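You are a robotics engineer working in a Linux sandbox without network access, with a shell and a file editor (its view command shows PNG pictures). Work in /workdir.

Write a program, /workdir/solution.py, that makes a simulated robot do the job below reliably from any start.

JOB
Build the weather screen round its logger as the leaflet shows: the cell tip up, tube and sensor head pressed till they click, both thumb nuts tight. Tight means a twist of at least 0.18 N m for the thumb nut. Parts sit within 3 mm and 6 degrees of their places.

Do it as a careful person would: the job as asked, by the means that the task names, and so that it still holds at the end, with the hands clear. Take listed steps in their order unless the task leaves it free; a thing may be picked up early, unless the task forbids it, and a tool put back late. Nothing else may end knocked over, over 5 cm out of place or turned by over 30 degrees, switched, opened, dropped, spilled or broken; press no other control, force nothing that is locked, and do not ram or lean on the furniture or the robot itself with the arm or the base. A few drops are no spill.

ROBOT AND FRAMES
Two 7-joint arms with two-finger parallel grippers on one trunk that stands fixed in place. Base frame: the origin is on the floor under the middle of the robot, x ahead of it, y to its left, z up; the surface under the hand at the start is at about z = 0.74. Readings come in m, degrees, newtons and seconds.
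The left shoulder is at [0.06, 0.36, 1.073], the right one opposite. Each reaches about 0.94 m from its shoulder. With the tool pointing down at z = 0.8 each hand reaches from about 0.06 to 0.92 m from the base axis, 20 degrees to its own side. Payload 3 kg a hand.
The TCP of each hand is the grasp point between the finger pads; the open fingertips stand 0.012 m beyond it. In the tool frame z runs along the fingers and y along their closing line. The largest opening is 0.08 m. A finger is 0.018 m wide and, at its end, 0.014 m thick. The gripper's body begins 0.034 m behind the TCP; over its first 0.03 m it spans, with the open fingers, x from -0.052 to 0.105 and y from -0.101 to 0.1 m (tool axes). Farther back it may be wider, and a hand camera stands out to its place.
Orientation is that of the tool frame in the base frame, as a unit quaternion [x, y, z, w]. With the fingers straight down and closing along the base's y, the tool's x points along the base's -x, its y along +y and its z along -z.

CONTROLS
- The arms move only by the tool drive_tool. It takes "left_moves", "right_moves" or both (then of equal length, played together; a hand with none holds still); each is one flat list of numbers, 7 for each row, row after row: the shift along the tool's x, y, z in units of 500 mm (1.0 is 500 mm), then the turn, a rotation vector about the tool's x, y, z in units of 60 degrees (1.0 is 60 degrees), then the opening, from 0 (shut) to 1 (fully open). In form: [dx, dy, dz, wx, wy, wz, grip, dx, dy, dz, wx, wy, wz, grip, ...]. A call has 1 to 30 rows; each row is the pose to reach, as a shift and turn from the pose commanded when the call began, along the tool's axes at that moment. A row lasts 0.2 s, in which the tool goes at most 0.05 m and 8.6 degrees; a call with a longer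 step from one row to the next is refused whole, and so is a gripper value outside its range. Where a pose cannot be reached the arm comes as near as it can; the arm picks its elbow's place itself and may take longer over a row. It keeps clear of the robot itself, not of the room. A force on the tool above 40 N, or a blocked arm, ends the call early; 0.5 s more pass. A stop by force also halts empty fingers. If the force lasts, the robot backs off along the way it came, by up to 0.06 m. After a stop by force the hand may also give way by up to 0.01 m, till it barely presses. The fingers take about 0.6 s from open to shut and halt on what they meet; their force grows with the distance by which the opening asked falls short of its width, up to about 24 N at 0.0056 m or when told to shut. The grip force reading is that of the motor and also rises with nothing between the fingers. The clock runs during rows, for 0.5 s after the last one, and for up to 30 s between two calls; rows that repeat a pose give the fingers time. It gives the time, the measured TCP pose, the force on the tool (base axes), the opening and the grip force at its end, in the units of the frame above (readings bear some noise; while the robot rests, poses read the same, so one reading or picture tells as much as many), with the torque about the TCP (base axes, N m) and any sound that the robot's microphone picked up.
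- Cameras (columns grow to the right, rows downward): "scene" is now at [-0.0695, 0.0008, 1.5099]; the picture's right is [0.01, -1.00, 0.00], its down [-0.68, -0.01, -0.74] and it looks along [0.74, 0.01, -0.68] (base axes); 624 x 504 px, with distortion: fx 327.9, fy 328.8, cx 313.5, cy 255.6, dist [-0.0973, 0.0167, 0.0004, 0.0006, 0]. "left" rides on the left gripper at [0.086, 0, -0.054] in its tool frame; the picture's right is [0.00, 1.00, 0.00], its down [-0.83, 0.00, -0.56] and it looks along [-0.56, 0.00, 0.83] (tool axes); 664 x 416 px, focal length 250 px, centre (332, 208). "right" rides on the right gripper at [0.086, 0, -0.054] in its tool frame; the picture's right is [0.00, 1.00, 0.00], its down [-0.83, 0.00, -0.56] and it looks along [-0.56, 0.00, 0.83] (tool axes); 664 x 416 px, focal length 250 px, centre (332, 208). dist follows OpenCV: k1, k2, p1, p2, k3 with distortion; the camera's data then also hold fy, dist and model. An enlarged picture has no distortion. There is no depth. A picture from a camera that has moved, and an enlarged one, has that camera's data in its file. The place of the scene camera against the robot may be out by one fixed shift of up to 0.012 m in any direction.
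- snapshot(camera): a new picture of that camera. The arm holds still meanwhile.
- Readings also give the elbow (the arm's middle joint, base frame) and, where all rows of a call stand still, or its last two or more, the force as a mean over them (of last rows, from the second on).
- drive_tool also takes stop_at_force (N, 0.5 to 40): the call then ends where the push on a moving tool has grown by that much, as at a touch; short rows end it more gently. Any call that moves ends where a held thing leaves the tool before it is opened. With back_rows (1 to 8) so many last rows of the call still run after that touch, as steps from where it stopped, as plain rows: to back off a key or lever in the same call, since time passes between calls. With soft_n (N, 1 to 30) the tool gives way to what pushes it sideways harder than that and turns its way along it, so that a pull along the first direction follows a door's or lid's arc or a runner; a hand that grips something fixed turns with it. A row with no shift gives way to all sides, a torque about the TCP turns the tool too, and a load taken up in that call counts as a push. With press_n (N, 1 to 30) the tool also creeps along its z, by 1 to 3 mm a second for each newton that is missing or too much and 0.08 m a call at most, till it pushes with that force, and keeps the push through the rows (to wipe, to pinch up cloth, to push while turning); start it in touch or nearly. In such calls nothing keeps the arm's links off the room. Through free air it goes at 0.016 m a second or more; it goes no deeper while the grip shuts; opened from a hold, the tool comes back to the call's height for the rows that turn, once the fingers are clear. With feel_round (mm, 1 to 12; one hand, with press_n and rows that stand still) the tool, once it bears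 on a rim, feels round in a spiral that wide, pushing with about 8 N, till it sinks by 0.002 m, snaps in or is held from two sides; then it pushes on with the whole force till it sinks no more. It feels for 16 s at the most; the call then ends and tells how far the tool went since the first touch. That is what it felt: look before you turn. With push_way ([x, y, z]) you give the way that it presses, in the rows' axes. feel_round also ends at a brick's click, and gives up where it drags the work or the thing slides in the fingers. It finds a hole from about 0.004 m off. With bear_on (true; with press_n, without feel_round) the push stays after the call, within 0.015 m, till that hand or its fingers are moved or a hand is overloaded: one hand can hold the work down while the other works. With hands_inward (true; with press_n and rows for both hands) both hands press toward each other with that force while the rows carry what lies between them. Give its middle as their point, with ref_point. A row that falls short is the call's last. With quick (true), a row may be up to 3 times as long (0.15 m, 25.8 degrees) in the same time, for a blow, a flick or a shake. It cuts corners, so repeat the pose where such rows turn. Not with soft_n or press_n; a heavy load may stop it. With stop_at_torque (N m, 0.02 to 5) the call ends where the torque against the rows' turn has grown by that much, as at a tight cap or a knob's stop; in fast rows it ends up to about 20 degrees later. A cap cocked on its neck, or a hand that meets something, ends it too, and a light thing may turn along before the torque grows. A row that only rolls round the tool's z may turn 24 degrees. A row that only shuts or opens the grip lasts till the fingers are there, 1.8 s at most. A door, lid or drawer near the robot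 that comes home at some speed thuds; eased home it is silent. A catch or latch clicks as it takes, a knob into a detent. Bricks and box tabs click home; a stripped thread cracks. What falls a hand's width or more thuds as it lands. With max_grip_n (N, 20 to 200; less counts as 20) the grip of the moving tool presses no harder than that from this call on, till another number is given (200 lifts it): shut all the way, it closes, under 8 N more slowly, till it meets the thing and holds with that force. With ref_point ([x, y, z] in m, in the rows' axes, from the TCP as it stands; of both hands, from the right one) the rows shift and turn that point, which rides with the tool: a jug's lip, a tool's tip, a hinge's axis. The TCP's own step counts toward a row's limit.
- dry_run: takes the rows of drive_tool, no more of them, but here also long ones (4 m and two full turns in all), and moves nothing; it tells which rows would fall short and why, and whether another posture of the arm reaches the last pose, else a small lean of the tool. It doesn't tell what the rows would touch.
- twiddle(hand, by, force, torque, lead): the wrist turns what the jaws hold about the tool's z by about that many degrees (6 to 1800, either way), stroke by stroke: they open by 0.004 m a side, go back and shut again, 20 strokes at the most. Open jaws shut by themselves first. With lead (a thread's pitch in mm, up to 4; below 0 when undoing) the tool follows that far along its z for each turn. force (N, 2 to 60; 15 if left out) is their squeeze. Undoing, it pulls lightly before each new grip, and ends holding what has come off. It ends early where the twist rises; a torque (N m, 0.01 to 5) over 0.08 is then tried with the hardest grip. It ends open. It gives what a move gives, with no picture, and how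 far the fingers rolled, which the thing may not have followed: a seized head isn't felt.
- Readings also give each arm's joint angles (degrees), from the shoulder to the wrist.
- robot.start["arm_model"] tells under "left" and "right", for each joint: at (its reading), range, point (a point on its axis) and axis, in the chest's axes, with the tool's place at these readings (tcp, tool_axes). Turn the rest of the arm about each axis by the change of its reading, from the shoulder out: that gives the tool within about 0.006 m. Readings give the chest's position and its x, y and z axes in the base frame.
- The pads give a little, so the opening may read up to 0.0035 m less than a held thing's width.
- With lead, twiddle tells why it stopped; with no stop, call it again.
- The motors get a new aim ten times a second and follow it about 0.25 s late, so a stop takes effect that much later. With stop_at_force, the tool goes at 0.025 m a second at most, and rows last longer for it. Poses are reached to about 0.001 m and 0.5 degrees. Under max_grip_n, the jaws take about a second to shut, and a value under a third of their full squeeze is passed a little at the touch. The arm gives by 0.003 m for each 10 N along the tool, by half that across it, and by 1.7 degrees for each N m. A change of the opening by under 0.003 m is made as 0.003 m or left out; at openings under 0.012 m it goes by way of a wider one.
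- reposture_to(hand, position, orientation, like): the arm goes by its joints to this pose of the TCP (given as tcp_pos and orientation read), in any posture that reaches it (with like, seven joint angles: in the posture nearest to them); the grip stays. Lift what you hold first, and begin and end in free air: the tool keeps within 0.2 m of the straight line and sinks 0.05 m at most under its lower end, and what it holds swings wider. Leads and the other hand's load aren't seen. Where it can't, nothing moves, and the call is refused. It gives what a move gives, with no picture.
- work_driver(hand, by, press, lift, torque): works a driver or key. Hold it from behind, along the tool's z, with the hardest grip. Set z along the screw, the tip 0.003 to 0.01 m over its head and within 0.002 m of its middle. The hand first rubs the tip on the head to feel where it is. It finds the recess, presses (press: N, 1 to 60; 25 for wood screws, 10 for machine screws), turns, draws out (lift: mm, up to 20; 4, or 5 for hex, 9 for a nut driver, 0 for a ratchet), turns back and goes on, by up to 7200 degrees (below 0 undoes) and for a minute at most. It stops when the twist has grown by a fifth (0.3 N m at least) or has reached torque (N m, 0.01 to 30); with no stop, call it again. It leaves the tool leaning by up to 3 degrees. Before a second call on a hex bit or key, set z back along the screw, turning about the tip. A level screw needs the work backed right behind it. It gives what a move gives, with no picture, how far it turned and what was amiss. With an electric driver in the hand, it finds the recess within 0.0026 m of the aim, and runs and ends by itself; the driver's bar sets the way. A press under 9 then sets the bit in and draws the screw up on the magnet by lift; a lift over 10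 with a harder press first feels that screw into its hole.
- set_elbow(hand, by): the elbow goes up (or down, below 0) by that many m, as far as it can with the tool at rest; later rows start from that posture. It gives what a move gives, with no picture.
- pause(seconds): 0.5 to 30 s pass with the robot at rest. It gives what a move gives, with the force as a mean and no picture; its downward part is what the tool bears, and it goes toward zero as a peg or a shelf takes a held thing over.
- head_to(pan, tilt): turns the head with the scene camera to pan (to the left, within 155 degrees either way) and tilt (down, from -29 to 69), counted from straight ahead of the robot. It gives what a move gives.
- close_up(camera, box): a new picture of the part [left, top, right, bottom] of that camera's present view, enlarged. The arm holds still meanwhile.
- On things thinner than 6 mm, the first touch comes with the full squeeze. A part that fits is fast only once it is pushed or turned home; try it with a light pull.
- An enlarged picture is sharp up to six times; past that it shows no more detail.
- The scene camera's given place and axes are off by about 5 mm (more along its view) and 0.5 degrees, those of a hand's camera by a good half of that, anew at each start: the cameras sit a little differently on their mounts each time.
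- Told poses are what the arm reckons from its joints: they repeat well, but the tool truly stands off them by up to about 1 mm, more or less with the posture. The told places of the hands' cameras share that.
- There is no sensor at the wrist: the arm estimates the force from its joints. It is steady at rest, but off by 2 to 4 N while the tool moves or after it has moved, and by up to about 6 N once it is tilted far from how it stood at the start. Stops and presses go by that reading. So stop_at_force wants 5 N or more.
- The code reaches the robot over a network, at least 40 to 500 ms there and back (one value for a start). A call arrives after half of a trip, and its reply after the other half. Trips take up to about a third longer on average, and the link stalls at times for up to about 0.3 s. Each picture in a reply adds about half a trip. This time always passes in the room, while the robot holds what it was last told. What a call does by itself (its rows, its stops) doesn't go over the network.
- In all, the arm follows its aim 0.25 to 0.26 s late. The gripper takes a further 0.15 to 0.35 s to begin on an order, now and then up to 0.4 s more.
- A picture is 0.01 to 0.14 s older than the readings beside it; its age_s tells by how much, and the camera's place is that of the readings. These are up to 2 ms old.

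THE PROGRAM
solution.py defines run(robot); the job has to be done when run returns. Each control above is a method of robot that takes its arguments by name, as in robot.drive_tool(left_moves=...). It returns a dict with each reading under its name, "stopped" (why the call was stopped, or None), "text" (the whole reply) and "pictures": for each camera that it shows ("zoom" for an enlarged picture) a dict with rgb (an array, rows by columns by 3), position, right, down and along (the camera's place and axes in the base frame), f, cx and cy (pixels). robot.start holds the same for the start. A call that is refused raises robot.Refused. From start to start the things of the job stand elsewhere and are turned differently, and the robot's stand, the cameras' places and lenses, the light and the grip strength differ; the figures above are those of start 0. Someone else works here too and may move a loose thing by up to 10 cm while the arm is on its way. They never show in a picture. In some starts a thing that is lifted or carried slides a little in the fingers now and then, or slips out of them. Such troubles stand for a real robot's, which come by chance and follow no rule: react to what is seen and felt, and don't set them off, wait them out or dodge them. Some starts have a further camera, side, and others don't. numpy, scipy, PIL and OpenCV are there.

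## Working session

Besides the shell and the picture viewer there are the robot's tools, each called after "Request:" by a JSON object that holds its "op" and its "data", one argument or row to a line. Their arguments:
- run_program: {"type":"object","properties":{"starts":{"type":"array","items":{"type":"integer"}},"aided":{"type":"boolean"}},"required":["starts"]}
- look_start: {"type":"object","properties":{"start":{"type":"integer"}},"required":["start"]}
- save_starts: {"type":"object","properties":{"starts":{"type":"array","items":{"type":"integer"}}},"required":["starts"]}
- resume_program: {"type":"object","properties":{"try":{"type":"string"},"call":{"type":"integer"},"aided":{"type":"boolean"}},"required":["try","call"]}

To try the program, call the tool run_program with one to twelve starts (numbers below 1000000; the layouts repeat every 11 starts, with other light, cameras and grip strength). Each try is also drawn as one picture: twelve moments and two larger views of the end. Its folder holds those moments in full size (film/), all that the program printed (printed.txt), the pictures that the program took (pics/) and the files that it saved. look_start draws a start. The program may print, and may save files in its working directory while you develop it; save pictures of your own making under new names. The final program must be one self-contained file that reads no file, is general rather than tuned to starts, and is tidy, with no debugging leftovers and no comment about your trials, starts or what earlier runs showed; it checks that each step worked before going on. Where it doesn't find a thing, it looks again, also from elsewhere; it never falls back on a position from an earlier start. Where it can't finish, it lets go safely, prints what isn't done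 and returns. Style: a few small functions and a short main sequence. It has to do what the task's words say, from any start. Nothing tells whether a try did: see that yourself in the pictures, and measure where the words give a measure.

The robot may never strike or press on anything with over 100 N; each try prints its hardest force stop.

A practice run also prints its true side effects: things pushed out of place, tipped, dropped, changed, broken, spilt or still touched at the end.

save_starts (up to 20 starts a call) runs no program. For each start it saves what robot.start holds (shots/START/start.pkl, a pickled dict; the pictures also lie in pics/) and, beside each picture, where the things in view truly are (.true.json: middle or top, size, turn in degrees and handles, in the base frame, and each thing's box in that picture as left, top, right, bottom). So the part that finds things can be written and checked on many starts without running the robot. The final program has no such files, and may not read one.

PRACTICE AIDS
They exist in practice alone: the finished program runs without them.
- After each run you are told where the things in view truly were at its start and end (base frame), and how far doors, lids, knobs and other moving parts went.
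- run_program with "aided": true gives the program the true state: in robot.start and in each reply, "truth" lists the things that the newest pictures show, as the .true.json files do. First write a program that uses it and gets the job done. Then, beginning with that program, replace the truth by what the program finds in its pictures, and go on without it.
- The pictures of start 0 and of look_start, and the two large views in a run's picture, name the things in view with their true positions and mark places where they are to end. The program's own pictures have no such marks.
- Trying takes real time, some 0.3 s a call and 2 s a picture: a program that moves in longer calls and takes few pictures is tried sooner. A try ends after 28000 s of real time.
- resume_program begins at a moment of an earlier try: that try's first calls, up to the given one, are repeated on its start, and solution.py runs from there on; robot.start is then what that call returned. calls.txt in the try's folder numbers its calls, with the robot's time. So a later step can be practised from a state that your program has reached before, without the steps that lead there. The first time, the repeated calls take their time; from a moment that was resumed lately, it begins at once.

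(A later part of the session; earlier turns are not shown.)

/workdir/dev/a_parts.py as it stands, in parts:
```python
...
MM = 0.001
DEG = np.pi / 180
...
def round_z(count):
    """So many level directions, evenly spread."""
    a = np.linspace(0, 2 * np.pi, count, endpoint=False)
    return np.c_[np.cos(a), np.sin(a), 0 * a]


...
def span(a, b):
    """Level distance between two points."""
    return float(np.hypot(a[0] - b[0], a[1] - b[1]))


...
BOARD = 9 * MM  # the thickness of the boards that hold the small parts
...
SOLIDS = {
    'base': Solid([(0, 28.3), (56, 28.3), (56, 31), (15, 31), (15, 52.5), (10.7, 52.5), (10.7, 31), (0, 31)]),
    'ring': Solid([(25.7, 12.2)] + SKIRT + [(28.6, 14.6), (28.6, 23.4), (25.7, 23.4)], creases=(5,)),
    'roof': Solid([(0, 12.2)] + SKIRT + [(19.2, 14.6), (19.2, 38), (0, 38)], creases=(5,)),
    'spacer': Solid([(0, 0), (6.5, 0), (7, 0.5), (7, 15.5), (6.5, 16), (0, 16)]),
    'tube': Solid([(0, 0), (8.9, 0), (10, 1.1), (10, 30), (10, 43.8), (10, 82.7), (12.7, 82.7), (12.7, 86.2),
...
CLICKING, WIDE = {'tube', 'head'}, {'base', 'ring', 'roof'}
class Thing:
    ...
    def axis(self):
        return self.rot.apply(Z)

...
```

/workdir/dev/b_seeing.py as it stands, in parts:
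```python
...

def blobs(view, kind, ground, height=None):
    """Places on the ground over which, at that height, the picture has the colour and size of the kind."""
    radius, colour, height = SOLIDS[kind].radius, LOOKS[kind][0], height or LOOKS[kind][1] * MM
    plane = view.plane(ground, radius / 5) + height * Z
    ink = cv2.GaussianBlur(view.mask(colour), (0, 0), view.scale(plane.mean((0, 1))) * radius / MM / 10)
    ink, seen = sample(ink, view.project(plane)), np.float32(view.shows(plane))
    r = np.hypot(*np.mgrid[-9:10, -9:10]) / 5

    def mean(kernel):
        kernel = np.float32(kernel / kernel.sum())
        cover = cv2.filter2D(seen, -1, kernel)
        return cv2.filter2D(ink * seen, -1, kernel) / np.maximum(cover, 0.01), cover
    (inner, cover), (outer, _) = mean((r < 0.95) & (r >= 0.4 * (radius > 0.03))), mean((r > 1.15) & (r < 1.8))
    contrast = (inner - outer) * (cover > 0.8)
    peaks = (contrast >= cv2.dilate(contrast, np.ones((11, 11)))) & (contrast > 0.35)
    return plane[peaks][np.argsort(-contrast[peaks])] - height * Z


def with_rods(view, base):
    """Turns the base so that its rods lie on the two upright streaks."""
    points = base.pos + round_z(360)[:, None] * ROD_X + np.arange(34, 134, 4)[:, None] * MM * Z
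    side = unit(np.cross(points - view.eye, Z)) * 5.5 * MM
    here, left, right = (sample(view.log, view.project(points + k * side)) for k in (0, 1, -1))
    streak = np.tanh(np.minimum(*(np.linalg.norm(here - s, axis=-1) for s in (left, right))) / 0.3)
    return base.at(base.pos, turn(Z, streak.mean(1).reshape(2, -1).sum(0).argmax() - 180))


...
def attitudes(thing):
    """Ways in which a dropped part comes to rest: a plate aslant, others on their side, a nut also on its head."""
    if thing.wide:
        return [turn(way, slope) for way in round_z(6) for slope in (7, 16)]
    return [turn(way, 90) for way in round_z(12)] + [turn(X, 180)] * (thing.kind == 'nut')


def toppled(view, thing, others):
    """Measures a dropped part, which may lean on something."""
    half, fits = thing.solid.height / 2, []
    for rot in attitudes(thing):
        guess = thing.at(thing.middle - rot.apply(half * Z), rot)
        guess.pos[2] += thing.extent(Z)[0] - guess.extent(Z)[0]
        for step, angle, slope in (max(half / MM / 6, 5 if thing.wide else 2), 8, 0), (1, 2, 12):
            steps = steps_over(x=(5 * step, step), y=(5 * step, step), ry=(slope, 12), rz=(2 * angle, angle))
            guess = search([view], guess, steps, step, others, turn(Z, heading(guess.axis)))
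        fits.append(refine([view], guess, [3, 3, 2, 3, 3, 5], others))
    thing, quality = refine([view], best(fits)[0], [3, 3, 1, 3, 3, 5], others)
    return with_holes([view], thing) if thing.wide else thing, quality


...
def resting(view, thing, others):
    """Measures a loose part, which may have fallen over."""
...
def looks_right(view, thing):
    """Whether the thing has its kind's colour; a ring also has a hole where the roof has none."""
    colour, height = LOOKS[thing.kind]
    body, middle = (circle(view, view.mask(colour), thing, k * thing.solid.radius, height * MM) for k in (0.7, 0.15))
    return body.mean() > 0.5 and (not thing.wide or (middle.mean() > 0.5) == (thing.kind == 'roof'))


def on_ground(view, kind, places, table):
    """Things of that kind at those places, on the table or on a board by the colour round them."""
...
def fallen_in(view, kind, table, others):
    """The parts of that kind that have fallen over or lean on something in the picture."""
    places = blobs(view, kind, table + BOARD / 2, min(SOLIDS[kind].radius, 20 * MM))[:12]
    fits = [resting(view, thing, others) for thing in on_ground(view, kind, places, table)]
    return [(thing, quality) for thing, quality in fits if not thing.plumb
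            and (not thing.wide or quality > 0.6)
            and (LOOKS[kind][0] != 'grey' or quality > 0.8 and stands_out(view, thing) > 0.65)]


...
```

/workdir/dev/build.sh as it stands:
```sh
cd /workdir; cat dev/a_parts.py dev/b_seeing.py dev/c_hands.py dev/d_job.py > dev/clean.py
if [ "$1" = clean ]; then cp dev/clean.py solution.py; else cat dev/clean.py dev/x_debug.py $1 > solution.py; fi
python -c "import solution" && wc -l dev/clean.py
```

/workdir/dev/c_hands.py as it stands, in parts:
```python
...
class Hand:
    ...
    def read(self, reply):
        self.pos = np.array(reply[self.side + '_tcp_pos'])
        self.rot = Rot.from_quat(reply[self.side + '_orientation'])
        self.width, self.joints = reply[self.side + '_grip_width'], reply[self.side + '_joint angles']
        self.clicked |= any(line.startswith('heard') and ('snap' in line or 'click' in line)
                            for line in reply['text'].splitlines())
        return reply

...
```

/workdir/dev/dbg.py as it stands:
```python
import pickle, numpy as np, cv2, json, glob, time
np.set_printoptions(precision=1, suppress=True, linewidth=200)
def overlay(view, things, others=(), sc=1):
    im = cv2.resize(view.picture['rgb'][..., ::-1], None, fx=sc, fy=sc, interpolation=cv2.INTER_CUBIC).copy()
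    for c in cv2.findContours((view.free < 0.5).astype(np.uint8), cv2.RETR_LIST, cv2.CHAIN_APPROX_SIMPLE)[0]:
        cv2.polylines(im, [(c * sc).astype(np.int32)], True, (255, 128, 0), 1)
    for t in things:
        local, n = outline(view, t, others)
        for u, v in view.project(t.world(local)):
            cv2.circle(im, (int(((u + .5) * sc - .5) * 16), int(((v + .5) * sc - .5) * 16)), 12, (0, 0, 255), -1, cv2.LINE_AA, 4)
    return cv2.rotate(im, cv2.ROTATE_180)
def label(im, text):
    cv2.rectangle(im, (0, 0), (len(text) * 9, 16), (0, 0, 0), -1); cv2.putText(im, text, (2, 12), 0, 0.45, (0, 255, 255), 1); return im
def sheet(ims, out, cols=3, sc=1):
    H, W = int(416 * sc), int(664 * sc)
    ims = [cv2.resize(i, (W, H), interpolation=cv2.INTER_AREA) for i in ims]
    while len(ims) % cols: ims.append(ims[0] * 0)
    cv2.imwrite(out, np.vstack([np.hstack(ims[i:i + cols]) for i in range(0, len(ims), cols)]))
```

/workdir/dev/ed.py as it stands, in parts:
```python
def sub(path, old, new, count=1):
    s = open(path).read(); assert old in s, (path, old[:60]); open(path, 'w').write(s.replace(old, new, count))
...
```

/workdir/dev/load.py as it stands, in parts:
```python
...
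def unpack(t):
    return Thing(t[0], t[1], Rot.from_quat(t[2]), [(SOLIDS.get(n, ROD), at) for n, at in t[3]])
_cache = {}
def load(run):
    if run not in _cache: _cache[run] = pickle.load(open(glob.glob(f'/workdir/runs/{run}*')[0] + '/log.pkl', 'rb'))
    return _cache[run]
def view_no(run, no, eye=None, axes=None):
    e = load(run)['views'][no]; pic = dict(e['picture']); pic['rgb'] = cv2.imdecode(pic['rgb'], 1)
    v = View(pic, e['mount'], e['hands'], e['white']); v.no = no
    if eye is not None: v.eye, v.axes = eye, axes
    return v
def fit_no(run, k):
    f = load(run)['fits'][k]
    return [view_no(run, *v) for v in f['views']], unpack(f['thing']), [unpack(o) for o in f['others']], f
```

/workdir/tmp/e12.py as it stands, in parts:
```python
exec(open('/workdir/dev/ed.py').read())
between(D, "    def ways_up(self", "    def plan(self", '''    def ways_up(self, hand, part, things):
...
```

```bash
cd /workdir && cat dev/c_hands.py dev/d_job.py | tail -c +29001; cat dev/x_debug.py dev/ed.py dev/r5.py tmp/t8.py tmp/t1.py dev/load.py
```

```text
and.pos + 0.04 * Z)
                return self.locate()
            nut.pos[2] -= 480 / 360 * LEAD * MM
        raise Setback('the nut did not get tight')

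    # ------------------------------------------------------------ when a step goes wrong

    def stand_clear(self):
        """Takes both hands away from the work, the farther one first. What one holds is put back,
        or else on the bare table."""
        for hand in sorted(self.hands, key=lambda h: -span(h.pos, self.base.pos)):
            with contextlib.suppress(*self.troubles):
                if hand.held:
                    self.set_down(hand, *hand.source)
            with contextlib.suppress(*self.troubles):
                if hand.held:
                    self.stand_up(hand)
                self.park(hand)

    def recover(self):
        self.stand_clear()
        self.locate()
        for hand in self.hands:
            for spot in SPOTS[:2]:
                self.survey(hand, spot)
            self.watch(hand)

    def persist(self, task):
        """Tries a task till it works; it is told whether it has been tried before."""
        for attempt in range(ATTEMPTS - 1):
            with contextlib.suppress(*self.troubles):
                return task(again=attempt > 0)
        task(again=True)

    def get_ready(self, again):
        """Finds the base, calibrates each camera on it and finds the parts."""
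        if again:
            self.stand_clear()
        self.find_base()
        for hand in self.hands:
            self.calibrate(hand)
            for spot in SPOTS[:2]:
                self.survey(hand, spot)

    def do(self, action, step, again):
        """Does a step and sees that its part is home. After a setback it looks round first."""
        if again:
            self.missed.add(step.kind)
            self.recover()
        if not again or step in TIGHT_NUTS or not self.is_home(step):
            action(step)
            if not self.is_home(step):
                raise Setback(f'the {step.kind} is not home')
        self.base.pieces.append((SOLIDS[step.kind], np.array([step.x, 0, step.home]) * MM))
        self.snags.clear()


def run(robot):
    job = Job(robot)
    to_do = [(job.fit, step) for step in LEAFLET] + [(job.tighten, step) for step in TIGHT_NUTS]
    try:
        job.persist(job.get_ready)
        while to_do:
            job.persist(partial(job.do, *to_do[0]))
            del to_do[0]
        print('The weather screen is built.')
    except job.troubles as trouble:
        print(f'Stopped: {trouble}. Not done:', ', '.join(f'{action.__name__} {step.kind}' for action, step in to_do))
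    job.stand_clear()


# ======== dev-only logging
import pickle as _pk, time as _tm, traceback as _tb, sys as _sys, os as _os
_LOG = []; _VIEWS = []; _FITS = []; _T = [0.0]
np.set_printoptions(precision=1, suppress=True, linewidth=200)
def _say(*a):
    _LOG.append(f'{_T[0]:6.1f} ' + ' '.join(str(x) for x in a))
def _desc(t):
    return f'{t.kind} {t.pos * 1000} tilt {t.axis[:2] / DEG} yaw {t.yaw:.1f}'
def _wrap(owner, name, after=None, before=None):
    f = owner[name] if isinstance(owner, dict) else getattr(owner, name)
    def g(*a, **k):
        if before: before(*a, **k)
        r = f(*a, **k)
        if after: after(r, *a, **k)
        return r
    g.__name__ = name
    owner.__setitem__(name, g) if isinstance(owner, dict) else setattr(owner, name, g)
_N = [0]
def _read(r, hand, reply):
    _T[0] = reply['t']
    extra = [l[:150] for l in reply['text'].split('\n') if l.startswith(('heard', 'stopped', 'fingers rolled', 'felt'))]
    if reply['stopped'] or extra: _say('   #%d' % _N[0], hand.side, hand.pos * 1000, 'w %.1f' % (hand.width * 1000), 'F', reply[hand.side + '_ft_force'], extra or reply['stopped'][:150])
_wrap(Hand, 'read', _read)
def _look(v, job, hand, point, field):
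    v.no = len(_VIEWS); pic = dict(v.picture); pic['rgb'] = cv2.imencode('.jpg', pic['rgb'], [cv2.IMWRITE_JPEG_QUALITY, 96, cv2.IMWRITE_JPEG_SAMPLING_FACTOR, cv2.IMWRITE_JPEG_SAMPLING_FACTOR_444])[1]
    _VIEWS.append(dict(side=hand.side, picture=pic, mount=hand.mount.copy(), hands=v.hands, white=hand.white, call=_N[0]))
_wrap(Job, 'look', _look)
def _pack(t):
    names = {id(s): n for n, s in SOLIDS.items()}
    return (t.kind, t.pos.copy(), t.rot.as_quat(), [(names.get(id(s), 'rod'), at) for s, at in t.pieces])
def _refine(r, views, thing, slack, others=(), axes=None):
    f = _sys._getframe(2); names = []
    while f: names.append(f.f_code.co_name); f = f.f_back
    if 'parts_in' in names or 'fallen_in' in names or 'toppled' in names or 'calibrate' in names: return
    why = [n for n in names if n not in ('g', 'run', '<listcomp>')][0]
    _FITS.append(dict(why=why, views=[(v.no, v.eye.copy(), v.axes.copy()) for v in views], thing=_pack(r[0]), start=_pack(thing), others=[_pack(o) for o in others], q=r[1]))
    _say(f'  fit{len(_FITS) - 1} v{[v.no for v in views]} {why} q={r[1]:.2f}', _desc(r[0]))
_wrap(globals(), 'refine', _refine)
def _toppled(r, view, thing, others):
    if r[1] < 0.55: return
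    _FITS.append(dict(why='toppled', views=[(view.no, view.eye.copy(), view.axes.copy())], thing=_pack(r[0]), start=_pack(thing), others=[_pack(o) for o in others], q=r[1]))
    _say(f'  fit{len(_FITS) - 1} v[{view.no}] lying q={r[1]:.2f}', _desc(r[0]), r[0].axis)
_wrap(globals(), 'toppled', _toppled)
_wrap(Job, 'set_down', before=lambda job, hand, pos, rot: _say('  set_down', pos * 1000, _yp(rot), 'axis', (rot * hand.held.rot).apply(Z) * 100))
_wrap(Job, 'calibrate', lambda r, job, hand: _say('calibrated', hand.side, hand.mount * 1000, _desc(job.base), hand.white * 100))
_wrap(Job, 'survey', lambda r, job, hand, spot, *a: _say('survey', f'v{len(_VIEWS) - 1}', hand.side, spot, ' '.join(f'{t.kind}{"" if t.upright else "_"}({t.pos[0]*1000:.0f},{t.pos[1]*1000:.0f},{t.pos[2]*1000:.0f})' for t in job.loose)))
def _yp(rot): return '(%.0f,%.0f)' % (heading(-rot.apply(X)), np.arcsin(-rot.apply(X)[2]) / DEG)
_wrap(Job, 'plan', lambda r, job, part, step: _say(' plan', _desc(part), r and (r[0].side, _yp(r[1]), r[2] is not None and _yp(r[2]))) if r or len(_LOG) < 3000 else 0)
def _state(job, step):
    _say('STEP', (LEAFLET + TIGHT_NUTS).index(step), step, 'call', _N[0], 'q3', [round(h.joints[2]) for h in job.hands])
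    _STATES[_N[0]] = dict(step=(LEAFLET + TIGHT_NUTS).index(step), base=_pack(job.base), loose=[_pack(t) for t in job.loose], hands=[(h.mount, h.white, h.eye, h.gaze, h.opening) for h in job.hands])
_STATES = {}
_wrap(Job, 'fit', before=_state)
_wrap(Job, 'tighten', before=_state)
_B = [None]
_wrap(Job, 'sight', lambda r, job, hand, step: _say('  sight: shift', (hand.part.pos - _B[0].pos) * 1000, 'in base', job.base.local(hand.part.pos) * 1000, 'dyaw %.1f' % half_turn(hand.part.yaw - job.base.yaw), 'w %.1f' % (hand.width * 1000)), lambda job, hand, step: _B.__setitem__(0, hand.part))
_wrap(Hand, 'lower', lambda r, hand, by, *a, **k: _say(f'  lower {by * 1000:.1f} -> {r * 1000:.1f}'))
_wrap(Hand, 'press', lambda r, hand, force, **k: _say('  press', force, k, (hand.pos - _B[0]) * 1000), lambda hand, *a, **k: _B.__setitem__(0, hand.pos))
_wrap(Job, 'height_of', lambda r, *a: _say('  height', round(r * 1000, 1)))
_wrap(Hand, 'unwind', lambda r, hand: _say('  unwound', hand.side, np.array(hand.joints)), lambda hand: _say('  wound', hand.side, np.array(hand.joints)))
_M = []
def _drive(r, hand, pos=None, rot=None, *a, **k):
    if pos is not None and 'stop_at_force' not in k and 'press_n' not in k:
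        _M.append((_N[0], (hand.pos - pos) * 1000, 0 * Z if rot is None else (hand.rot * rot.inv()).as_rotvec() / DEG))
_wrap(Hand, 'drive', _drive)
_wrap(Hand, 'move', lambda r, hand, *a, **k: len(_M) > 2 and _say('  slowmove', hand.side, hand.pos * 1000, [f'#{n} {p} {w}' for n, p, w in _M]), lambda *a, **k: _M.clear())
Setback.__init__ = lambda self, *a: _say('SETBACK', *a, 'call', _N[0])
class _Counting:
    def __init__(self, robot): self._r = robot
    def __getattr__(self, name):
        f = getattr(self._r, name)
        if name in ('start', 'Refused'): return f
        def g(**k):
            _N[0] += 1
            return f(**k)
        return g
_run = run
def run(robot):
    t0 = _tm.process_time()
    try:
        _run(_Counting(robot))
    except Exception:
        _say(_tb.format_exc()); print(_tb.format_exc()[-500:])
    finally:
        open('log.txt', 'w').write('\n'.join(_LOG))
        _pk.dump(dict(views=_VIEWS, fits=_FITS, states=_STATES), open('log.pkl', 'wb'))
        print('cpu %.0f' % (_tm.process_time() - t0), [l[7:] for l in _LOG if 'SETBACK' in l][:12])
def sub(path, old, new, count=1):
    s = open(path).read(); assert old in s, (path, old[:60]); open(path, 'w').write(s.replace(old, new, count))
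def between(path, a, b, new):
    s = open(path).read(); i = s.index(a); j = s.index(b, i) if b else len(s); open(path, 'w').write(s[:i] + new + s[j:])
A, B, C, D, XD = (f'/workdir/dev/{n}.py' for n in ('a_parts', 'b_seeing', 'c_hands', 'd_job', 'x_debug'))
def _run(robot):
    job = Job(robot); job.get_ready(False)
    rng = np.random.default_rng(int(abs(job.base.pos[0]) * 1e3))
    for step in [LEAFLET[17], LEAFLET[2], LEAFLET[2]]:
        try:
            keep = job.loose; mine = [t for t in keep if t.kind == step.kind and t.axis[2] > 0.999]
            one = mine[rng.integers(len(mine))]; home = [t.pos for t in keep if t.kind == step.kind and t is not one]
            plan = type(job).plan
            job.plan = lambda part, step: None if any(span(part.pos, p) < 0.02 for p in home) else plan(job, part, step)
            hand, rot = job.fetch(step); origin = one.at(one.pos, one.rot), hand.rot
            goal = job.seat(step, 188).pos; f = rng.uniform(0.1, 0.8)
            pos = hand.pos + (goal - hand.pos) * [f, f, 1]
            hand.move(hand.pos + (pos - hand.pos) * Z); hand.move(pos); hand.grip(0.08); robot.pause(seconds=3)
            _say('DROP', step.kind, hand.pos * 1000)
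            job.missed.add(step.kind); job.snags.clear()
            for attempt in range(3):
                try:
                    job.recover(); hand, rot = job.fetch(step); job.line_up(hand, step, rot)
                    print('ok', step.kind, attempt, job.sink(hand, step.mouth - 5, 1.5, 1.5, 0))
                    hand.move(hand.pos + 0.03 * Z); job.set_down(hand, *job.holding_at(hand, *origin)); job.recover(); break
                except Setback as e:
                    if any('within reach' in l for l in _LOG[-2:]): print('lost', step.kind); break
            else: print('failed', step.kind)
        except Setback: print('prep failed')
    job.stand_clear()
exec(open('/workdir/dev/load.py').read())
ims = []
for a in sys.argv[1:]:
    r, no, kind = a.split(':'); run = '040_start' + r; v = view_no(run, int(no)); t0 = time.time()
    base = [unpack(o) for f in load(run)['fits'] for o in f['others'] if o[0] == 'base'][-1]
    found = parts_in(v, kind, base.pos[2], [base]) + fallen_in(v, kind, base.pos[2], [base]); keep = []
    for t, q in sorted(found, key=lambda f: -f[1]):
        if not any(t.overlaps(k) for k in keep): keep.append(t)
    print(a, '%.1fs' % (time.time() - t0), *[f'{"*" if t in keep else ""}{(t.middle * 1000).round()} {(t.axis[:2] / DEG).round()} y{t.yaw:.0f} q{q:.2f}' for t, q in found], sep=' | ')
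    ims.append(label(overlay(v, keep), a))
sheet(ims, '/workdir/tmp/a.png', 3, 0.6)
exec(open('/workdir/dev/load.py').read())
import re
# fallen parts at the hover
for run in ('035_start56', '035_start58', '035_start59', '035_start60', '035_start61', '035_start64'):
    for k, f in enumerate(load(run)['fits']):
        st = unpack(f['start'])
        if f['why'] == 'standing' and f['q'] < 0.5 and st.kind in ('nut', 'spacer'):
            (v,), t, o, f = fit_no(run, k); nxt = load(run)['fits'][k + 1]
            g = unpack(nxt['start']) if nxt['why'] == 'toppled' and nxt['views'][0][0] == v.no else Thing('nut', [0.7921, -0.084, 0.7531], turn(Z, -97) * turn(Y, 90))
            t0 = time.time(); r, q = resting(v, g, o)
            print(run, v.no, r.kind, r.middle * 1000, r.axis * 100, 'q %.2f' % q, 'old %.2f' % nxt['q'], '%.1fs' % (time.time() - t0))
    _cache.clear()
# how grey upright things stand out
rows = []
for s in range(56, 68):
    run = f'034_start{s}'; L = load(run); st = list(L['states'].values())[0]; base = unpack(st['base'])
    for no in re.findall(r'survey v(\d+)', open(f'/workdir/runs/{run}/log.txt').read())[:4]:
        v = view_no(run, int(no))
        for kind in ('spacer', 'head'):
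            for t, q in parts_in(v, kind, base.pos[2], [base]):
                radii = np.array([0.6 * t.solid.radius, 1.3 * np.hypot(t.solid.radius, t.solid.height / 2)])
                i, o = sample(v.mask('grey'), v.project(t.middle + v.frame.apply(round_z(24)) * radii[:, None, None])).mean(1)
                rows.append((round(float(i - o), 2), s, no, kind, np.rint(t.pos * 1000).tolist(), round(float(q), 2)))
    _cache.clear()
print(len(rows)); [print(r) for r in sorted(rows)[:14]]
for f in ('a_parts', 'b_seeing', 'c_hands', 'd_job'): exec(compile(open(f'/workdir/dev/{f}.py').read(), f, 'exec'))
import pickle, json, glob, time, sys, os
np.set_printoptions(precision=1, suppress=True, linewidth=200)
def overlay(view, things, others=(), sc=1, boxes=False):
    im = cv2.resize(view.picture['rgb'][..., ::-1], None, fx=sc, fy=sc, interpolation=cv2.INTER_CUBIC).copy()
    if boxes:
        for pos, rot, bs in view.hands:
            for b in bs:
                c = pos + rot.apply(np.array(list(itertools.product(*b.T))))
                if ((c - view.eye) @ view.axes[:, 2]).min() > 0.01:
                    cv2.polylines(im, [cv2.convexHull((view.project(c) * sc).astype(np.int32))], True, (255, 128, 0), 1)
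    for k, t in enumerate(things):
        local, n = outline(view, t, list(others) + [o for o in things if o is not t])
        for u, v in view.project(t.world(local)):
            cv2.circle(im, (int(((u + .5) * sc - .5) * 16), int(((v + .5) * sc - .5) * 16)), 14, (0, 160, 0) if t.kind == 'base' else (0, 0, 255), -1, cv2.LINE_AA, 4)
    return cv2.rotate(im, cv2.ROTATE_180)
def label(im, text):
    cv2.rectangle(im, (0, 0), (len(text) * 9, 16), (0, 0, 0), -1); cv2.putText(im, text, (2, 12), 0, 0.45, (0, 255, 255), 1); return im
def sheet(ims, out, cols=3, sc=1):
    H, W = int(416 * sc), int(664 * sc)
    ims = [cv2.resize(i, (W, H), interpolation=cv2.INTER_AREA) for i in ims]
    while len(ims) % cols: ims.append(ims[0] * 0)
    cv2.imwrite(out, np.vstack([np.hstack(ims[i:i + cols]) for i in range(0, len(ims), cols)]))
def unpack(t):
    return Thing(t[0], t[1], Rot.from_quat(t[2]), [(SOLIDS.get(n, ROD), at) for n, at in t[3]])
_cache = {}
def load(run):
    if run not in _cache: _cache[run] = pickle.load(open(glob.glob(f'/workdir/runs/{run}*')[0] + '/log.pkl', 'rb'))
    return _cache[run]
def view_no(run, no, eye=None, axes=None):
    e = load(run)['views'][no]; pic = dict(e['picture']); pic['rgb'] = cv2.imdecode(pic['rgb'], 1)
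    v = View(pic, e['mount'], e['hands'], e['white']); v.no = no
    if eye is not None: v.eye, v.axes = eye, axes
    return v
def fit_no(run, k):
    f = load(run)['fits'][k]
    return [view_no(run, *v) for v in f['views']], unpack(f['thing']), [unpack(o) for o in f['others']], f
```

```bash
cd /workdir && cat > tmp/t9.py <<'EOF'
exec(open('/workdir/dev/load.py').read())
for s in sys.argv[1:]:
    run = f'039_start{s}'
    out = []
    for k, f in enumerate(load(run)['fits']):
        st = unpack(f['start'])
        if f['why'] == 'standing' and st.kind in ('ring', 'roof', 'tube'):
            (v,), t, o, f = fit_no(run, k)
            r, q = resting(v, st, o)
            r2, q2 = toppled(v, st, o) if st.wide else (r, 0)
            out.append(f'{r.kind} q{q:.2f} lean{np.arccos(min(1, r.axis[2])) / DEG:.1f} st{np.arccos(min(1, st.axis[2])) / DEG:.1f} riv{q2:.2f}/{np.arccos(min(1, r2.axis[2])) / DEG:.1f}')
    st = list(load(run)['states'].values())[0]
    print(s, ' | '.join(out), 'surveyed tube lean', [round(np.arccos(min(1, unpack(t).axis[2])) / DEG, 1) for t in st['loose'] if t[0] == 'tube'])
    _cache.clear()
EOF
nproc; (python tmp/t9.py 68 69 70 71 > tmp/o1 & python tmp/t9.py 72 73 74 75 > tmp/o2 & python tmp/t9.py 76 77 78 > tmp/o3 & python tmp/t1.py > tmp/o4 2>&1; wait); cat tmp/o1 tmp/o2 tmp/o3 tmp/o4
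```

```text
2
68 ring q0.76 lean0.0 st0.0 riv0.26/4.2 | ring q0.79 lean0.0 st0.0 riv0.23/15.6 | ring q0.75 lean0.0 st0.0 riv0.26/2.5 | ring q0.74 lean0.0 st0.0 riv0.25/4.1 | tube q0.81 lean0.1 st0.3 riv0.00/0.1 | roof q0.71 lean0.0 st0.0 riv0.30/0.6 surveyed tube lean [np.float64(0.3)]
69 ring q0.73 lean0.0 st0.0 riv0.29/3.5 | ring q0.78 lean0.0 st0.0 riv0.22/4.8 | ring q0.78 lean0.0 st0.0 riv0.28/3.1 | ring q0.77 lean0.0 st0.0 riv0.29/3.5 | tube q0.80 lean0.3 st0.3 riv0.00/0.3 | roof q0.73 lean0.0 st0.0 riv0.75/0.4 surveyed tube lean [np.float64(0.3)]
70 ring q0.79 lean0.0 st0.0 riv0.25/4.9 | ring q0.08 lean0.0 st0.0 riv0.25/28.3 | ring q0.76 lean0.0 st0.0 riv0.24/3.8 | ring q0.80 lean0.0 st0.0 riv0.30/2.5 | ring q0.78 lean0.0 st0.0 riv0.21/5.2 | tube q0.80 lean0.2 st0.3 riv0.00/0.2 | roof q0.64 lean0.0 st0.0 riv0.26/6.1 surveyed tube lean [np.float64(0.3)]
71 ring q0.76 lean0.0 st0.0 riv0.29/2.9 | ring q0.72 lean0.0 st0.0 riv0.25/4.2 | ring q0.72 lean0.0 st0.0 riv0.28/1.7 | ring q0.77 lean0.0 st0.0 riv0.28/3.1 | tube q0.76 lean0.3 st0.1 riv0.00/0.3 | roof q0.69 lean0.0 st0.0 riv0.30/4.4 surveyed tube lean [np.float64(0.1)]
72 ring q0.72 lean0.0 st0.0 riv0.30/2.3 | ring q0.75 lean0.0 st0.0 riv0.26/4.2 | ring q0.79 lean0.0 st0.0 riv0.26/4.8 | ring q0.75 lean0.0 st0.0 riv0.25/4.3 | tube q0.67 lean0.3 st0.3 riv0.00/0.3 | roof q0.74 lean0.0 st0.0 riv0.26/2.4 surveyed tube lean [np.float64(0.3)]
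73 ring q0.79 lean0.0 st0.0 riv0.27/4.9 | ring q0.76 lean0.0 st0.0 riv0.26/1.3 | ring q0.76 lean0.0 st0.0 riv0.25/5.0 | ring q0.74 lean0.0 st0.0 riv0.28/2.2 | tube q0.84 lean0.5 st0.2 riv0.00/0.5 | roof q0.77 lean0.0 st0.0 riv0.27/5.7 surveyed tube lean [np.float64(0.2)]
74 ring q0.81 lean0.0 st0.0 riv0.29/3.0 | ring q0.75 lean0.0 st0.0 riv0.22/6.6 | ring q0.79 lean0.0 st0.0 riv0.23/4.7 | ring q0.76 lean0.0 st0.0 riv0.25/7.4 | tube q0.80 lean0.2 st0.3 riv0.00/0.2 | roof q0.78 lean0.0 st0.0 riv0.78/0.4 surveyed tube lean [np.float64(0.3)]
75 ring q0.79 lean0.0 st0.0 riv0.24/4.9 | ring q0.77 lean0.0 st0.0 riv0.28/3.3 | ring q0.78 lean0.0 st0.0 riv0.32/2.8 | ring q0.79 lean0.0 st0.0 riv0.29/3.3 | tube q0.83 lean0.3 st0.2 riv0.00/0.3 | roof q0.76 lean0.0 st0.0 riv0.31/15.1 surveyed tube lean [np.float64(0.2)]
76 ring q0.73 lean0.0 st0.0 riv0.30/3.1 | ring q0.72 lean0.0 st0.0 riv0.23/2.5 | ring q0.78 lean0.0 st0.0 riv0.30/3.1 | ring q0.80 lean0.0 st0.0 riv0.23/4.6 | tube q0.79 lean0.1 st0.2 riv0.00/0.1 | roof q0.73 lean0.0 st0.0 riv0.28/6.4 surveyed tube lean [np.float64(0.2)]
77 ring q0.76 lean0.0 st0.0 riv0.26/4.7 | ring q0.78 lean0.0 st0.0 riv0.28/2.6 | ring q0.78 lean0.0 st0.0 riv0.26/5.3 | ring q0.80 lean0.0 st0.0 riv0.25/2.7 | tube q0.80 lean0.0 st0.2 riv0.00/0.0 | roof q0.69 lean0.0 st0.0 riv0.71/0.2 surveyed tube lean [np.float64(0.2)]
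78 ring q0.76 lean0.0 st0.0 riv0.27/2.3 | ring q0.79 lean0.0 st0.0 riv0.26/4.6 | ring q0.78 lean0.0 st0.0 riv0.31/1.7 | ring q0.79 lean0.0 st0.0 riv0.28/1.7 | tube q0.79 lean0.4 st0.1 riv0.00/0.4 | roof q0.66 lean0.0 st0.0 riv0.67/0.4 surveyed tube lean [np.float64(0.1)]
035_start56 22 spacer [606.7 -88.9 747. ] [-70.4 -71.    1.8] q 1.00 old 0.93 2.1s
035_start56 29 spacer [607.1 -90.5 746.4] [-65.8 -75.1  -5.5] q 0.87 old 0.86 2.0s
035_start56 30 spacer [606.2 -90.3 746.8] [-71.  -70.4   1.7] q 0.92 old 0.86 2.8s
035_start56 31 spacer [606.3 -89.8 747. ] [-70.8 -70.6   0.8] q 0.92 old 0.89 2.7s
035_start56 34 spacer [620.2 -58.9 747.3] [-100.    -1.4    0.9] q 0.92 old 0.88 2.0s
035_start56 47 spacer [620.1 -59.1 747.3] [-99.9  -2.9   1.3] q 1.00 old 0.96 2.0s
035_start58 22 spacer [ 717.5 -141.8  748. ] [-18.5 -98.3   1.9] q 0.77 old 0.80 2.9s
035_start58 29 spacer [ 718.1 -141.6  748.1] [ -6.3 -99.1 -12. ] q 0.68 old 0.73 2.4s
035_start58 82 nut [ 784.9 -100.8  758.8] [  4.8 -94.5 -32.2] q 0.84 old 0.73 3.2s
035_start58 91 nut [ 786.8 -101.5  757.6] [  3.3 -95.6 -29.2] q 0.63 old 0.74 3.6s
035_start59 22 spacer [ 661.6 -176.5  756. ] [-62.8  77.8  -2.4] q 0.97 old 0.93 1.6s
035_start59 23 spacer [ 661.1 -176.   756.6] [-61.5  78.8  -2.1] q 1.00 old 0.89 1.7s
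035_start61 29 spacer [735.6 -81.1 747.6] [-41.1  91.2   1.1] q 0.93 old 0.93 1.8s
150
(0.62, 64, '6', 'head', [801.0, -463.0, 749.0], 0.86)
(0.75, 58, '6', 'head', [798.0, -428.0, 749.0], 1.0)
(0.78, 60, '6', 'head', [799.0, -431.0, 749.0], 1.0)
(0.79, 59, '6', 'head', [815.0, -425.0, 749.0], 1.0)
(0.79, 62, '6', 'head', [800.0, -442.0, 749.0], 0.93)
(0.79, 65, '6', 'head', [804.0, -427.0, 750.0], 0.98)
(0.92, 63, '6', 'head', [785.0, -428.0, 750.0], 1.0)
(0.92, 66, '7', 'head', [787.0, -418.0, 750.0], 0.83)
(0.97, 61, '7', 'head', [872.0, -437.0, 750.0], 1.0)
(0.99, 56, '6', 'head', [780.0, -418.0, 750.0], 0.97)
(0.99, 56, '6', 'head', [780.0, -418.0, 750.0], 0.97)
(0.99, 64, '7', 'head', [801.0, -463.0, 749.0], 0.92)
(0.99, 66, '6', 'head', [788.0, -419.0, 749.0], 0.82)
(1.0, 56, '6', 'spacer', [619.0, -334.0, 749.0], 1.0)
```

```bash
cd /workdir && python tmp/t8.py 56:41:ring 59:62:ring 56:19:roof 59:19:roof 58:58:ring
```

```text
56:41:ring | 1.7s | *[676. 168. 751.] [0. 0.] y-82 q0.74 | *[828. 350. 751.] [0. 0.] y-78 q0.81
59:62:ring | 1.5s
56:19:roof | 3.1s | *[ 799. -139.  764.] [-1. -7.] y-79 q0.83
59:19:roof | 1.7s | *[ 811. -138.  764.] [ 1. -7.] y76 q0.83
58:58:ring | 1.7s | *[842. 166. 751.] [0. 0.] y-78 q0.75 | *[834. 265. 758.] [-1.  7.] y86 q0.88
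```

View /workdir/tmp/a.png

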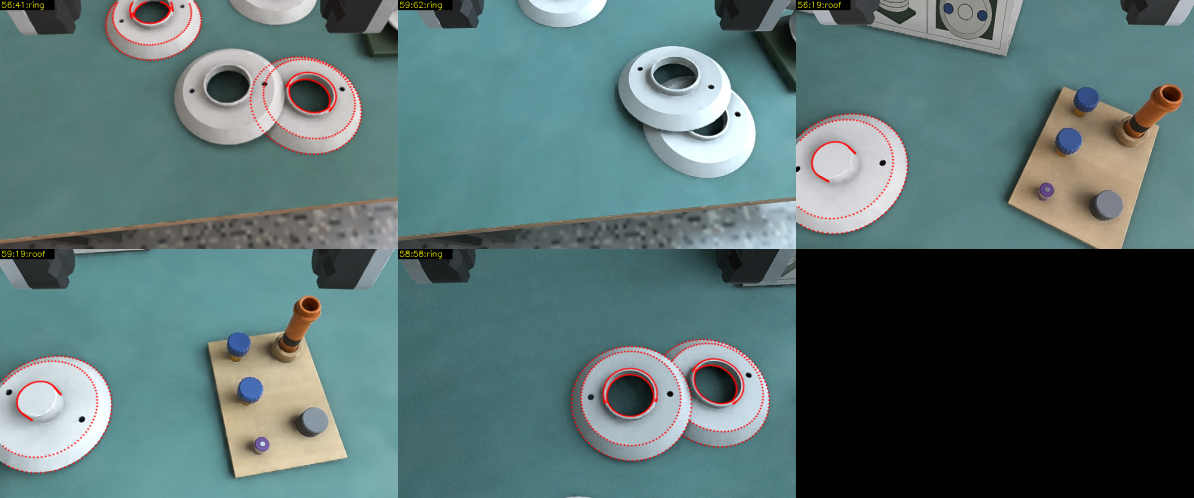

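```bash
cd /workdir && cat > tmp/e.py <<'EOF'
exec(open('/workdir/dev/ed.py').read())
sub(B, """    places = blobs(view, kind, table + BOARD / 2, min(SOLIDS[kind].radius, 20 * MM))[:12]
""", """    places = blobs(view, kind, table + BOARD / 2, min(SOLIDS[kind].radius, 20 * MM))[:12]
    if kind in WIDE:  # one that lies on another makes one blob with it
        places = [place + aside for place in places for aside in (0 * Z, *round_z(6) * 40 * MM)]
""")
sub(B, """    for rot in attitudes(thing):
""", """    for rot in attitudes(thing) + [thing.rot] * (not thing.plumb):
""")
EOF
python tmp/e.py; python tmp/t8.py 56:41:ring 59:62:ring 56:19:roof 59:19:roof 58:58:ring 58:58:roof
```

```text
56:41:ring | 13.3s | *[676. 168. 751.] [0. 0.] y-82 q0.74 | *[828. 350. 751.] [0. 0.] y-78 q0.81
59:62:ring | 5.6s
56:19:roof | 15.7s | *[ 799. -139.  764.] [-1. -7.] y-79 q0.83 | [ 799. -139.  764.] [-1. -7.] y-79 q0.83 | [ 799. -140.  764.] [-1. -7.] y-79 q0.83 | [ 799. -140.  764.] [-1. -7.] y-79 q0.83
59:19:roof | 8.3s | *[ 811. -138.  764.] [ 1. -7.] y76 q0.83 | [ 811. -139.  765.] [ 1. -7.] y75 q0.79 | [ 811. -139.  764.] [ 1. -7.] y-104 q0.81 | [ 811. -139.  765.] [ 1. -7.] y75 q0.76
58:58:ring | 13.7s | *[842. 166. 751.] [0. 0.] y-78 q0.75 | [834. 265. 758.] [-1.  7.] y86 q0.88 | [834. 265. 758.] [-1.  7.] y86 q0.88 | *[834. 265. 758.] [-1.  7.] y86 q0.89 | [834. 265. 758.] [-1.  7.] y86 q0.88
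58:58:roof | 14.1s | [834. 266. 766.] [-1.  7.] y86 q0.67 | [834. 266. 766.] [-1.  7.] y86 q0.68 | *[834. 266. 766.] [-1.  7.] y-94 q0.68 | [834. 266. 766.] [-1.  7.] y86 q0.68
```

View /workdir/tmp/a.png

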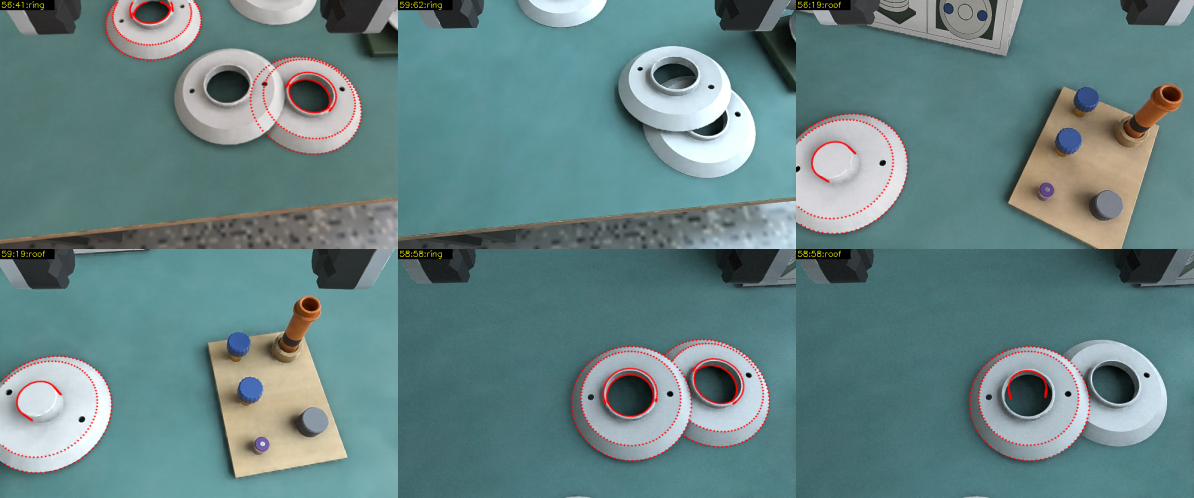

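```bash
cd /workdir && cat > tmp/t10.py <<'EOF'
exec(open('/workdir/dev/load.py').read())
for a, tr in (('56:41:ring', (692, 265)), ('59:62:ring', (698, 204))):
    r, no, kind = a.split(':'); run = '040_start' + r; v = view_no(run, int(no))
    base = [unpack(o) for f in load(run)['fits'] for o in f['others'] if o[0] == 'base'][-1]; table = base.pos[2]
    places = blobs(v, kind, table + BOARD / 2, 0.02); print(a, places * 1000)
    places = [place + aside for place in places for aside in (0 * Z, *round_z(6) * 40 * MM)] + [np.r_[np.array(tr) * MM, table]]
    for t in on_ground(v, kind, places, table):
        if span(t.pos, np.array(tr) * MM) < 0.06:
            s, q = toppled(v, t, [base]); print('  ', t.pos * 1000, '->', s.middle * 1000, s.axis[:2] / DEG, round(q, 2))
EOF
python tmp/t10.py
```

```text
56:41:ring [[659.9 177.1 744.6]
 [795.1 352.8 744.6]]
   [692.  265.  740.1] -> [695.2 263.5 758.1] [1.  6.6] 0.89
59:62:ring [[645.1 178.5 745.5]]
   [645.1 178.5 741. ] -> [647.4 179.4 761.1] [-5.7  5.5] 0.33
   [698. 204. 741.] -> [699.6 202.8 762.9] [9.8 4.9] 0.88
```

```bash
cd /workdir && cat > tmp/t10.py <<'EOF'
exec(open('/workdir/dev/load.py').read())
src = open('/workdir/dev/b_seeing.py').read(); src = src[src.index('def blobs'):src.index('def with_rods')]
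for w, win in ((1, 11), (1, 7), (1, 5), (0.5, 7), (0, 7)):
  exec(src.replace('(inner - outer)', f'(inner - {w} * outer - {1 - w} * 0.4)').replace('(11, 11)', f'({win}, {win})'))
  for a, tr in (('56:41:ring', (692, 265)), ('59:62:ring', (698, 204))):
    r, no, kind = a.split(':'); run = '040_start' + r; v = view_no(run, int(no))
    base = [unpack(o) for f in load(run)['fits'] for o in f['others'] if o[0] == 'base'][-1]; table = base.pos[2]
    places = blobs(v, kind, table + BOARD / 2, 0.02); print(w, win, a, (places[:, :2] * 1000).round().tolist(), len(list(on_ground(v, kind, places, table))))
EOF
python tmp/t10.py
```

```text
1 11 56:41:ring [[660.0, 177.0], [795.0, 353.0]] 2
1 11 59:62:ring [[645.0, 178.0]] 1
1 7 56:41:ring [[660.0, 177.0], [687.0, 258.0], [795.0, 353.0]] 3
1 7 59:62:ring [[645.0, 178.0]] 1
1 5 56:41:ring [[660.0, 177.0], [687.0, 258.0], [795.0, 353.0]] 3
1 5 59:62:ring [[645.0, 178.0]] 1
0.5 7 56:41:ring [[673.0, 177.0], [687.0, 258.0]] 2
0.5 7 59:62:ring [[645.0, 178.0]] 1
0 7 56:41:ring [[673.0, 177.0], [687.0, 258.0]] 2
0 7 59:62:ring [] 0
```

```bash
cd /workdir && cat > tmp/e.py <<'EOF'
exec(open('/workdir/dev/ed.py').read())
sub(B, """    if kind in WIDE:  # one that lies on another makes one blob with it
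        places = [place + aside for place in places for aside in (0 * Z, *round_z(6) * 40 * MM)]
""", "")
sub(B, "np.ones((11, 11))", "np.ones((7, 7))")
sub(B, "(not thing.wide or quality > 0.6)", "(not thing.wide or quality > 0.6 and looks_right(view, thing))")
EOF
python tmp/e.py; python tmp/t8.py 56:41:ring 59:62:ring 56:19:roof 59:19:roof 58:58:ring 58:58:roof 56:19:ring; awk 'length > 120 {print FILENAME": "FNR}' dev/[abcd]_*.py; sh dev/build.sh dev/r5.py
```

```text
56:41:ring | 3.3s | *[676. 168. 751.] [0. 0.] y-82 q0.74 | *[828. 350. 751.] [0. 0.] y-78 q0.81 | *[695. 264. 758.] [1. 7.] y-94 q0.89
59:62:ring | 1.5s
56:19:roof | 3.0s | *[ 799. -139.  764.] [-1. -7.] y-79 q0.83
59:19:roof | 1.7s | *[ 811. -138.  764.] [ 1. -7.] y76 q0.83
58:58:ring | 1.5s | *[842. 166. 751.] [0. 0.] y-78 q0.75 | *[834. 265. 758.] [-1.  7.] y86 q0.88
58:58:roof | 2.5s
56:19:ring | 2.8s
1256 dev/clean.py
```

Request:
{"op": "run_program", "data": {
  "starts": [56,58],
  "aided": true
}}

```text
start 56: the program ran to its end; ended at 29 s after 18 calls; force stops 0; side effects: none; picture: runs/041_start56/film.png
truly, at the start (base frame, m): screen base middle [0.779, -0.007, 0.808], turned -94.0 degrees; louvre ring middle [0.675, 0.17, 0.752], turned -82.0 degrees; louvre ring middle [0.659, 0.363, 0.752], turned -94.0 degrees; louvre ring middle [0.866, 0.173, 0.752], turned -73.0 degrees; louvre ring middle [0.826, 0.351, 0.752], turned -78.0 degrees; screen roof middle [0.807, -0.199, 0.759], turned -79.0 degrees; spacer middle [0.633, -0.134, 0.757], turned -94.0 degrees; spacer middle [0.63, -0.184, 0.757], turned -94.0 degrees; spacer middle [0.626, -0.234, 0.757], turned -94.0 degrees; spacer middle [0.622, -0.284, 0.757], turned -94.0 degrees; spacer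 middle [0.618, -0.334, 0.757], turned -94.0 degrees; spacer middle [0.683, -0.138, 0.757], turned -94.0 degrees; spacer middle [0.679, -0.188, 0.757], turned -94.0 degrees; spacer middle [0.676, -0.238, 0.757], turned -94.0 degrees; spacer middle [0.672, -0.288, 0.757], turned -94.0 degrees; spacer middle [0.668, -0.337, 0.757], turned -94.0 degrees
truly, at the end (base frame, m): screen base middle [0.779, -0.007, 0.808], turned -94.0 degrees; louvre ring middle [0.675, 0.17, 0.752], turned -82.0 degrees; louvre ring middle [0.659, 0.363, 0.752], turned -94.0 degrees; louvre ring middle [0.866, 0.173, 0.752], turned -73.0 degrees; louvre ring middle [0.826, 0.351, 0.752], turned -78.0 degrees; screen roof middle [0.807, -0.199, 0.759], turned -79.0 degrees; spacer middle [0.633, -0.134, 0.757], turned -94.0 degrees; spacer middle [0.63, -0.184, 0.757], turned -94.0 degrees; spacer middle [0.626, -0.234, 0.757], turned -94.0 degrees; spacer middle [0.622, -0.284, 0.757], turned -94.0 degrees; spacer middle [0.618, -0.334, 0.757], turned -94.0 degrees; spacer middle [0.683, -0.138, 0.757], turned -94.0 degrees; spacer middle [0.679, -0.188, 0.757], turned -94.0 degrees; spacer middle [0.676, -0.238, 0.757], turned -94.0 degrees; spacer middle [0.672, -0.288, 0.757], turned -94.0 degrees; spacer middle [0.668, -0.337, 0.757], turned -94.0 degrees
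^^^^
  File "solution.py", line 1271, in g
    r = f(*a, **k)
  File "solution.py", line 878, in calibrate
    hand.mount, self.base, quality = calibrate(views, self.base)
                                     ~~~~~~~~~^^^^^^^^^^^^^^^^^^
  File "solution.py", line 643, in calibrate
    quality = (abs(errors(x)[12:]) < 1).sum() / sum(len(outline(view, fits[0])[0]) for view in views)
                   ~~~~~~^^^
TypeError: calibrate.<locals>.errors() missing 1 required positional argument: 'scale'

cpu 2 []

start 58: the program ran to its end; ended at 25 s after 18 calls; force stops 0; side effects: none; picture: runs/041_start58/film.png
truly, at the start (base frame, m): screen base middle [0.77, -0.018, 0.808], turned -96.0 degrees; louvre ring middle [0.649, 0.16, 0.752], turned -82.0 degrees; louvre ring middle [0.669, 0.332, 0.752], turned -102.0 degrees; louvre ring middle [0.839, 0.166, 0.752], turned -78.0 degrees; louvre ring middle [0.856, 0.367, 0.752], turned -94.0 degrees; screen roof middle [0.848, -0.204, 0.759], turned -90.0 degrees; spacer middle [0.643, -0.163, 0.757], turned -100.0 degrees; spacer middle [0.634, -0.212, 0.757], turned -100.0 degrees; spacer middle [0.625, -0.262, 0.757], turned -100.0 degrees; spacer middle [0.616, -0.311, 0.757], turned -100.0 degrees; spacer middle [0.607, -0.36, 0.757], turned -100.0 degrees; spacer middle [0.693, -0.172, 0.757], turned -100.0 degrees; spacer middle [0.684, -0.221, 0.757], turned -100.0 degrees; spacer middle [0.675, -0.271, 0.757], turned -100.0 degrees; spacer middle [0.666, -0.32, 0.757], turned -100.0 degrees; spacer middle [0.657, -0.369, 0.757], turned -100.0 degrees
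truly, at the end (base frame, m): screen base middle [0.77, -0.018, 0.808], turned -96.0 degrees; louvre ring middle [0.649, 0.16, 0.752], turned -82.0 degrees; louvre ring middle [0.669, 0.332, 0.752], turned -102.0 degrees; louvre ring middle [0.839, 0.166, 0.752], turned -78.0 degrees; louvre ring middle [0.856, 0.367, 0.752], turned -94.0 degrees; screen roof middle [0.848, -0.204, 0.759], turned -90.0 degrees; spacer middle [0.643, -0.163, 0.757], turned -100.0 degrees; spacer middle [0.634, -0.212, 0.757], turned -100.0 degrees; spacer middle [0.625, -0.262, 0.757], turned -100.0 degrees; spacer middle [0.616, -0.311, 0.757], turned -100.0 degrees; spacer middle [0.693, -0.172, 0.757], turned -100.0 degrees; spacer middle [0.684, -0.221, 0.757], turned -100.0 degrees; spacer middle [0.675, -0.271, 0.757], turned -100.0 degrees; spacer middle [0.666, -0.32, 0.757], turned -100.0 degrees; spacer middle [0.657, -0.369, 0.757], turned -100.0 degrees; logger cell middle [0.811, -0.368, 0.761], turned -117.0 degrees
^^^^
  File "solution.py", line 1271, in g
    r = f(*a, **k)
  File "solution.py", line 878, in calibrate
    hand.mount, self.base, quality = calibrate(views, self.base)
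                                     ~~~~~~~~~^^^^^^^^^^^^^^^^^^
  File "solution.py", line 643, in calibrate
    quality = (abs(errors(x)[12:]) < 1).sum() / sum(len(outline(view, fits[0])[0]) for view in views)
                   ~~~~~~^^^
TypeError: calibrate.<locals>.errors() missing 1 required positional argument: 'scale'

cpu 2 []
```

```bash
cd /workdir && grep -n "def calibrate" -A18 dev/v039/b_seeing.py; cat dev/mock.py; python -m pyflakes dev/clean.py 2>&1 | head; diff <(cat dev/v034/[abcd]_*.py) dev/clean.py | wc -l
```

```text
348:def calibrate(views, base):
349-    """How the camera sits on its mount, and where the base is, from views of it from several sides."""
350-    slack, x = np.array([5, 5, 5, 1, 1, 1, 20, 20, 20, 0, 0, 10]) * np.tile(np.repeat([MM, DEG], 3), 2), np.zeros(12)
351-    fits = [standing(view, base, slack=5)[0] for view in views]
352-    for reach in (3.0, 2.0, 1.5):
353-        edges = [match(view, fit, outline(view, fit), reach) for view, fit in zip(views, fits)]
354-
355-        def errors(x, loose=1):
356-            for view in views:
357-                view.remount((x * slack)[:6])
358-            trial = base.moved((x * slack)[6:])
359-            return np.concatenate([x] + [tempered(misfit(v, trial, e), loose * reach / 3) for v, e in zip(views, edges)])
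360-        x = least_squares(errors, least_squares(errors, x, args=(8,)).x).x
361-        fits = [base.moved((x * slack)[6:])] * len(views)
362-    quality = (abs(errors(x)[12:]) < 1).sum() / sum(len(outline(view, fits[0])[0]) for view in views)
363-    return (x * slack)[:6], fits[0], quality
364-
365-
exec(open('/workdir/dev/load.py').read())
def yp(rot): return '(%.0f,%.0f)' % (heading(-rot.apply(X)), np.arcsin(-rot.apply(X)[2]) / DEG)
def mock(run, call):
    L = load(run); st = L['states'][call]
    job = Job.__new__(Job); job.base = unpack(st['base']); job.loose = [unpack(t) for t in st['loose']]; job.snags = []; job.hands = []; job.missed = set()
    for side in ('right', 'left'):
        h = Hand.__new__(Hand); h.side = side; h.sign = 1 if side == 'left' else -1; h.shoulder = np.array([0.06, 0.36 * h.sign, 1.073]); job.hands.append(h)
    job.boards = np.zeros((0, 3))
    import re
    for no in re.findall(r'survey v(\d+)', open(glob.glob(f'/workdir/runs/{run}*')[0] + '/log.txt').read())[:4]:
        v = view_no(run, int(no)); job.boards = np.concatenate([job.boards[~v.shows(job.boards)], boards_in(v, job.table)])
    return job, st['step']
python3.13: No module named pyflakes
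682
```

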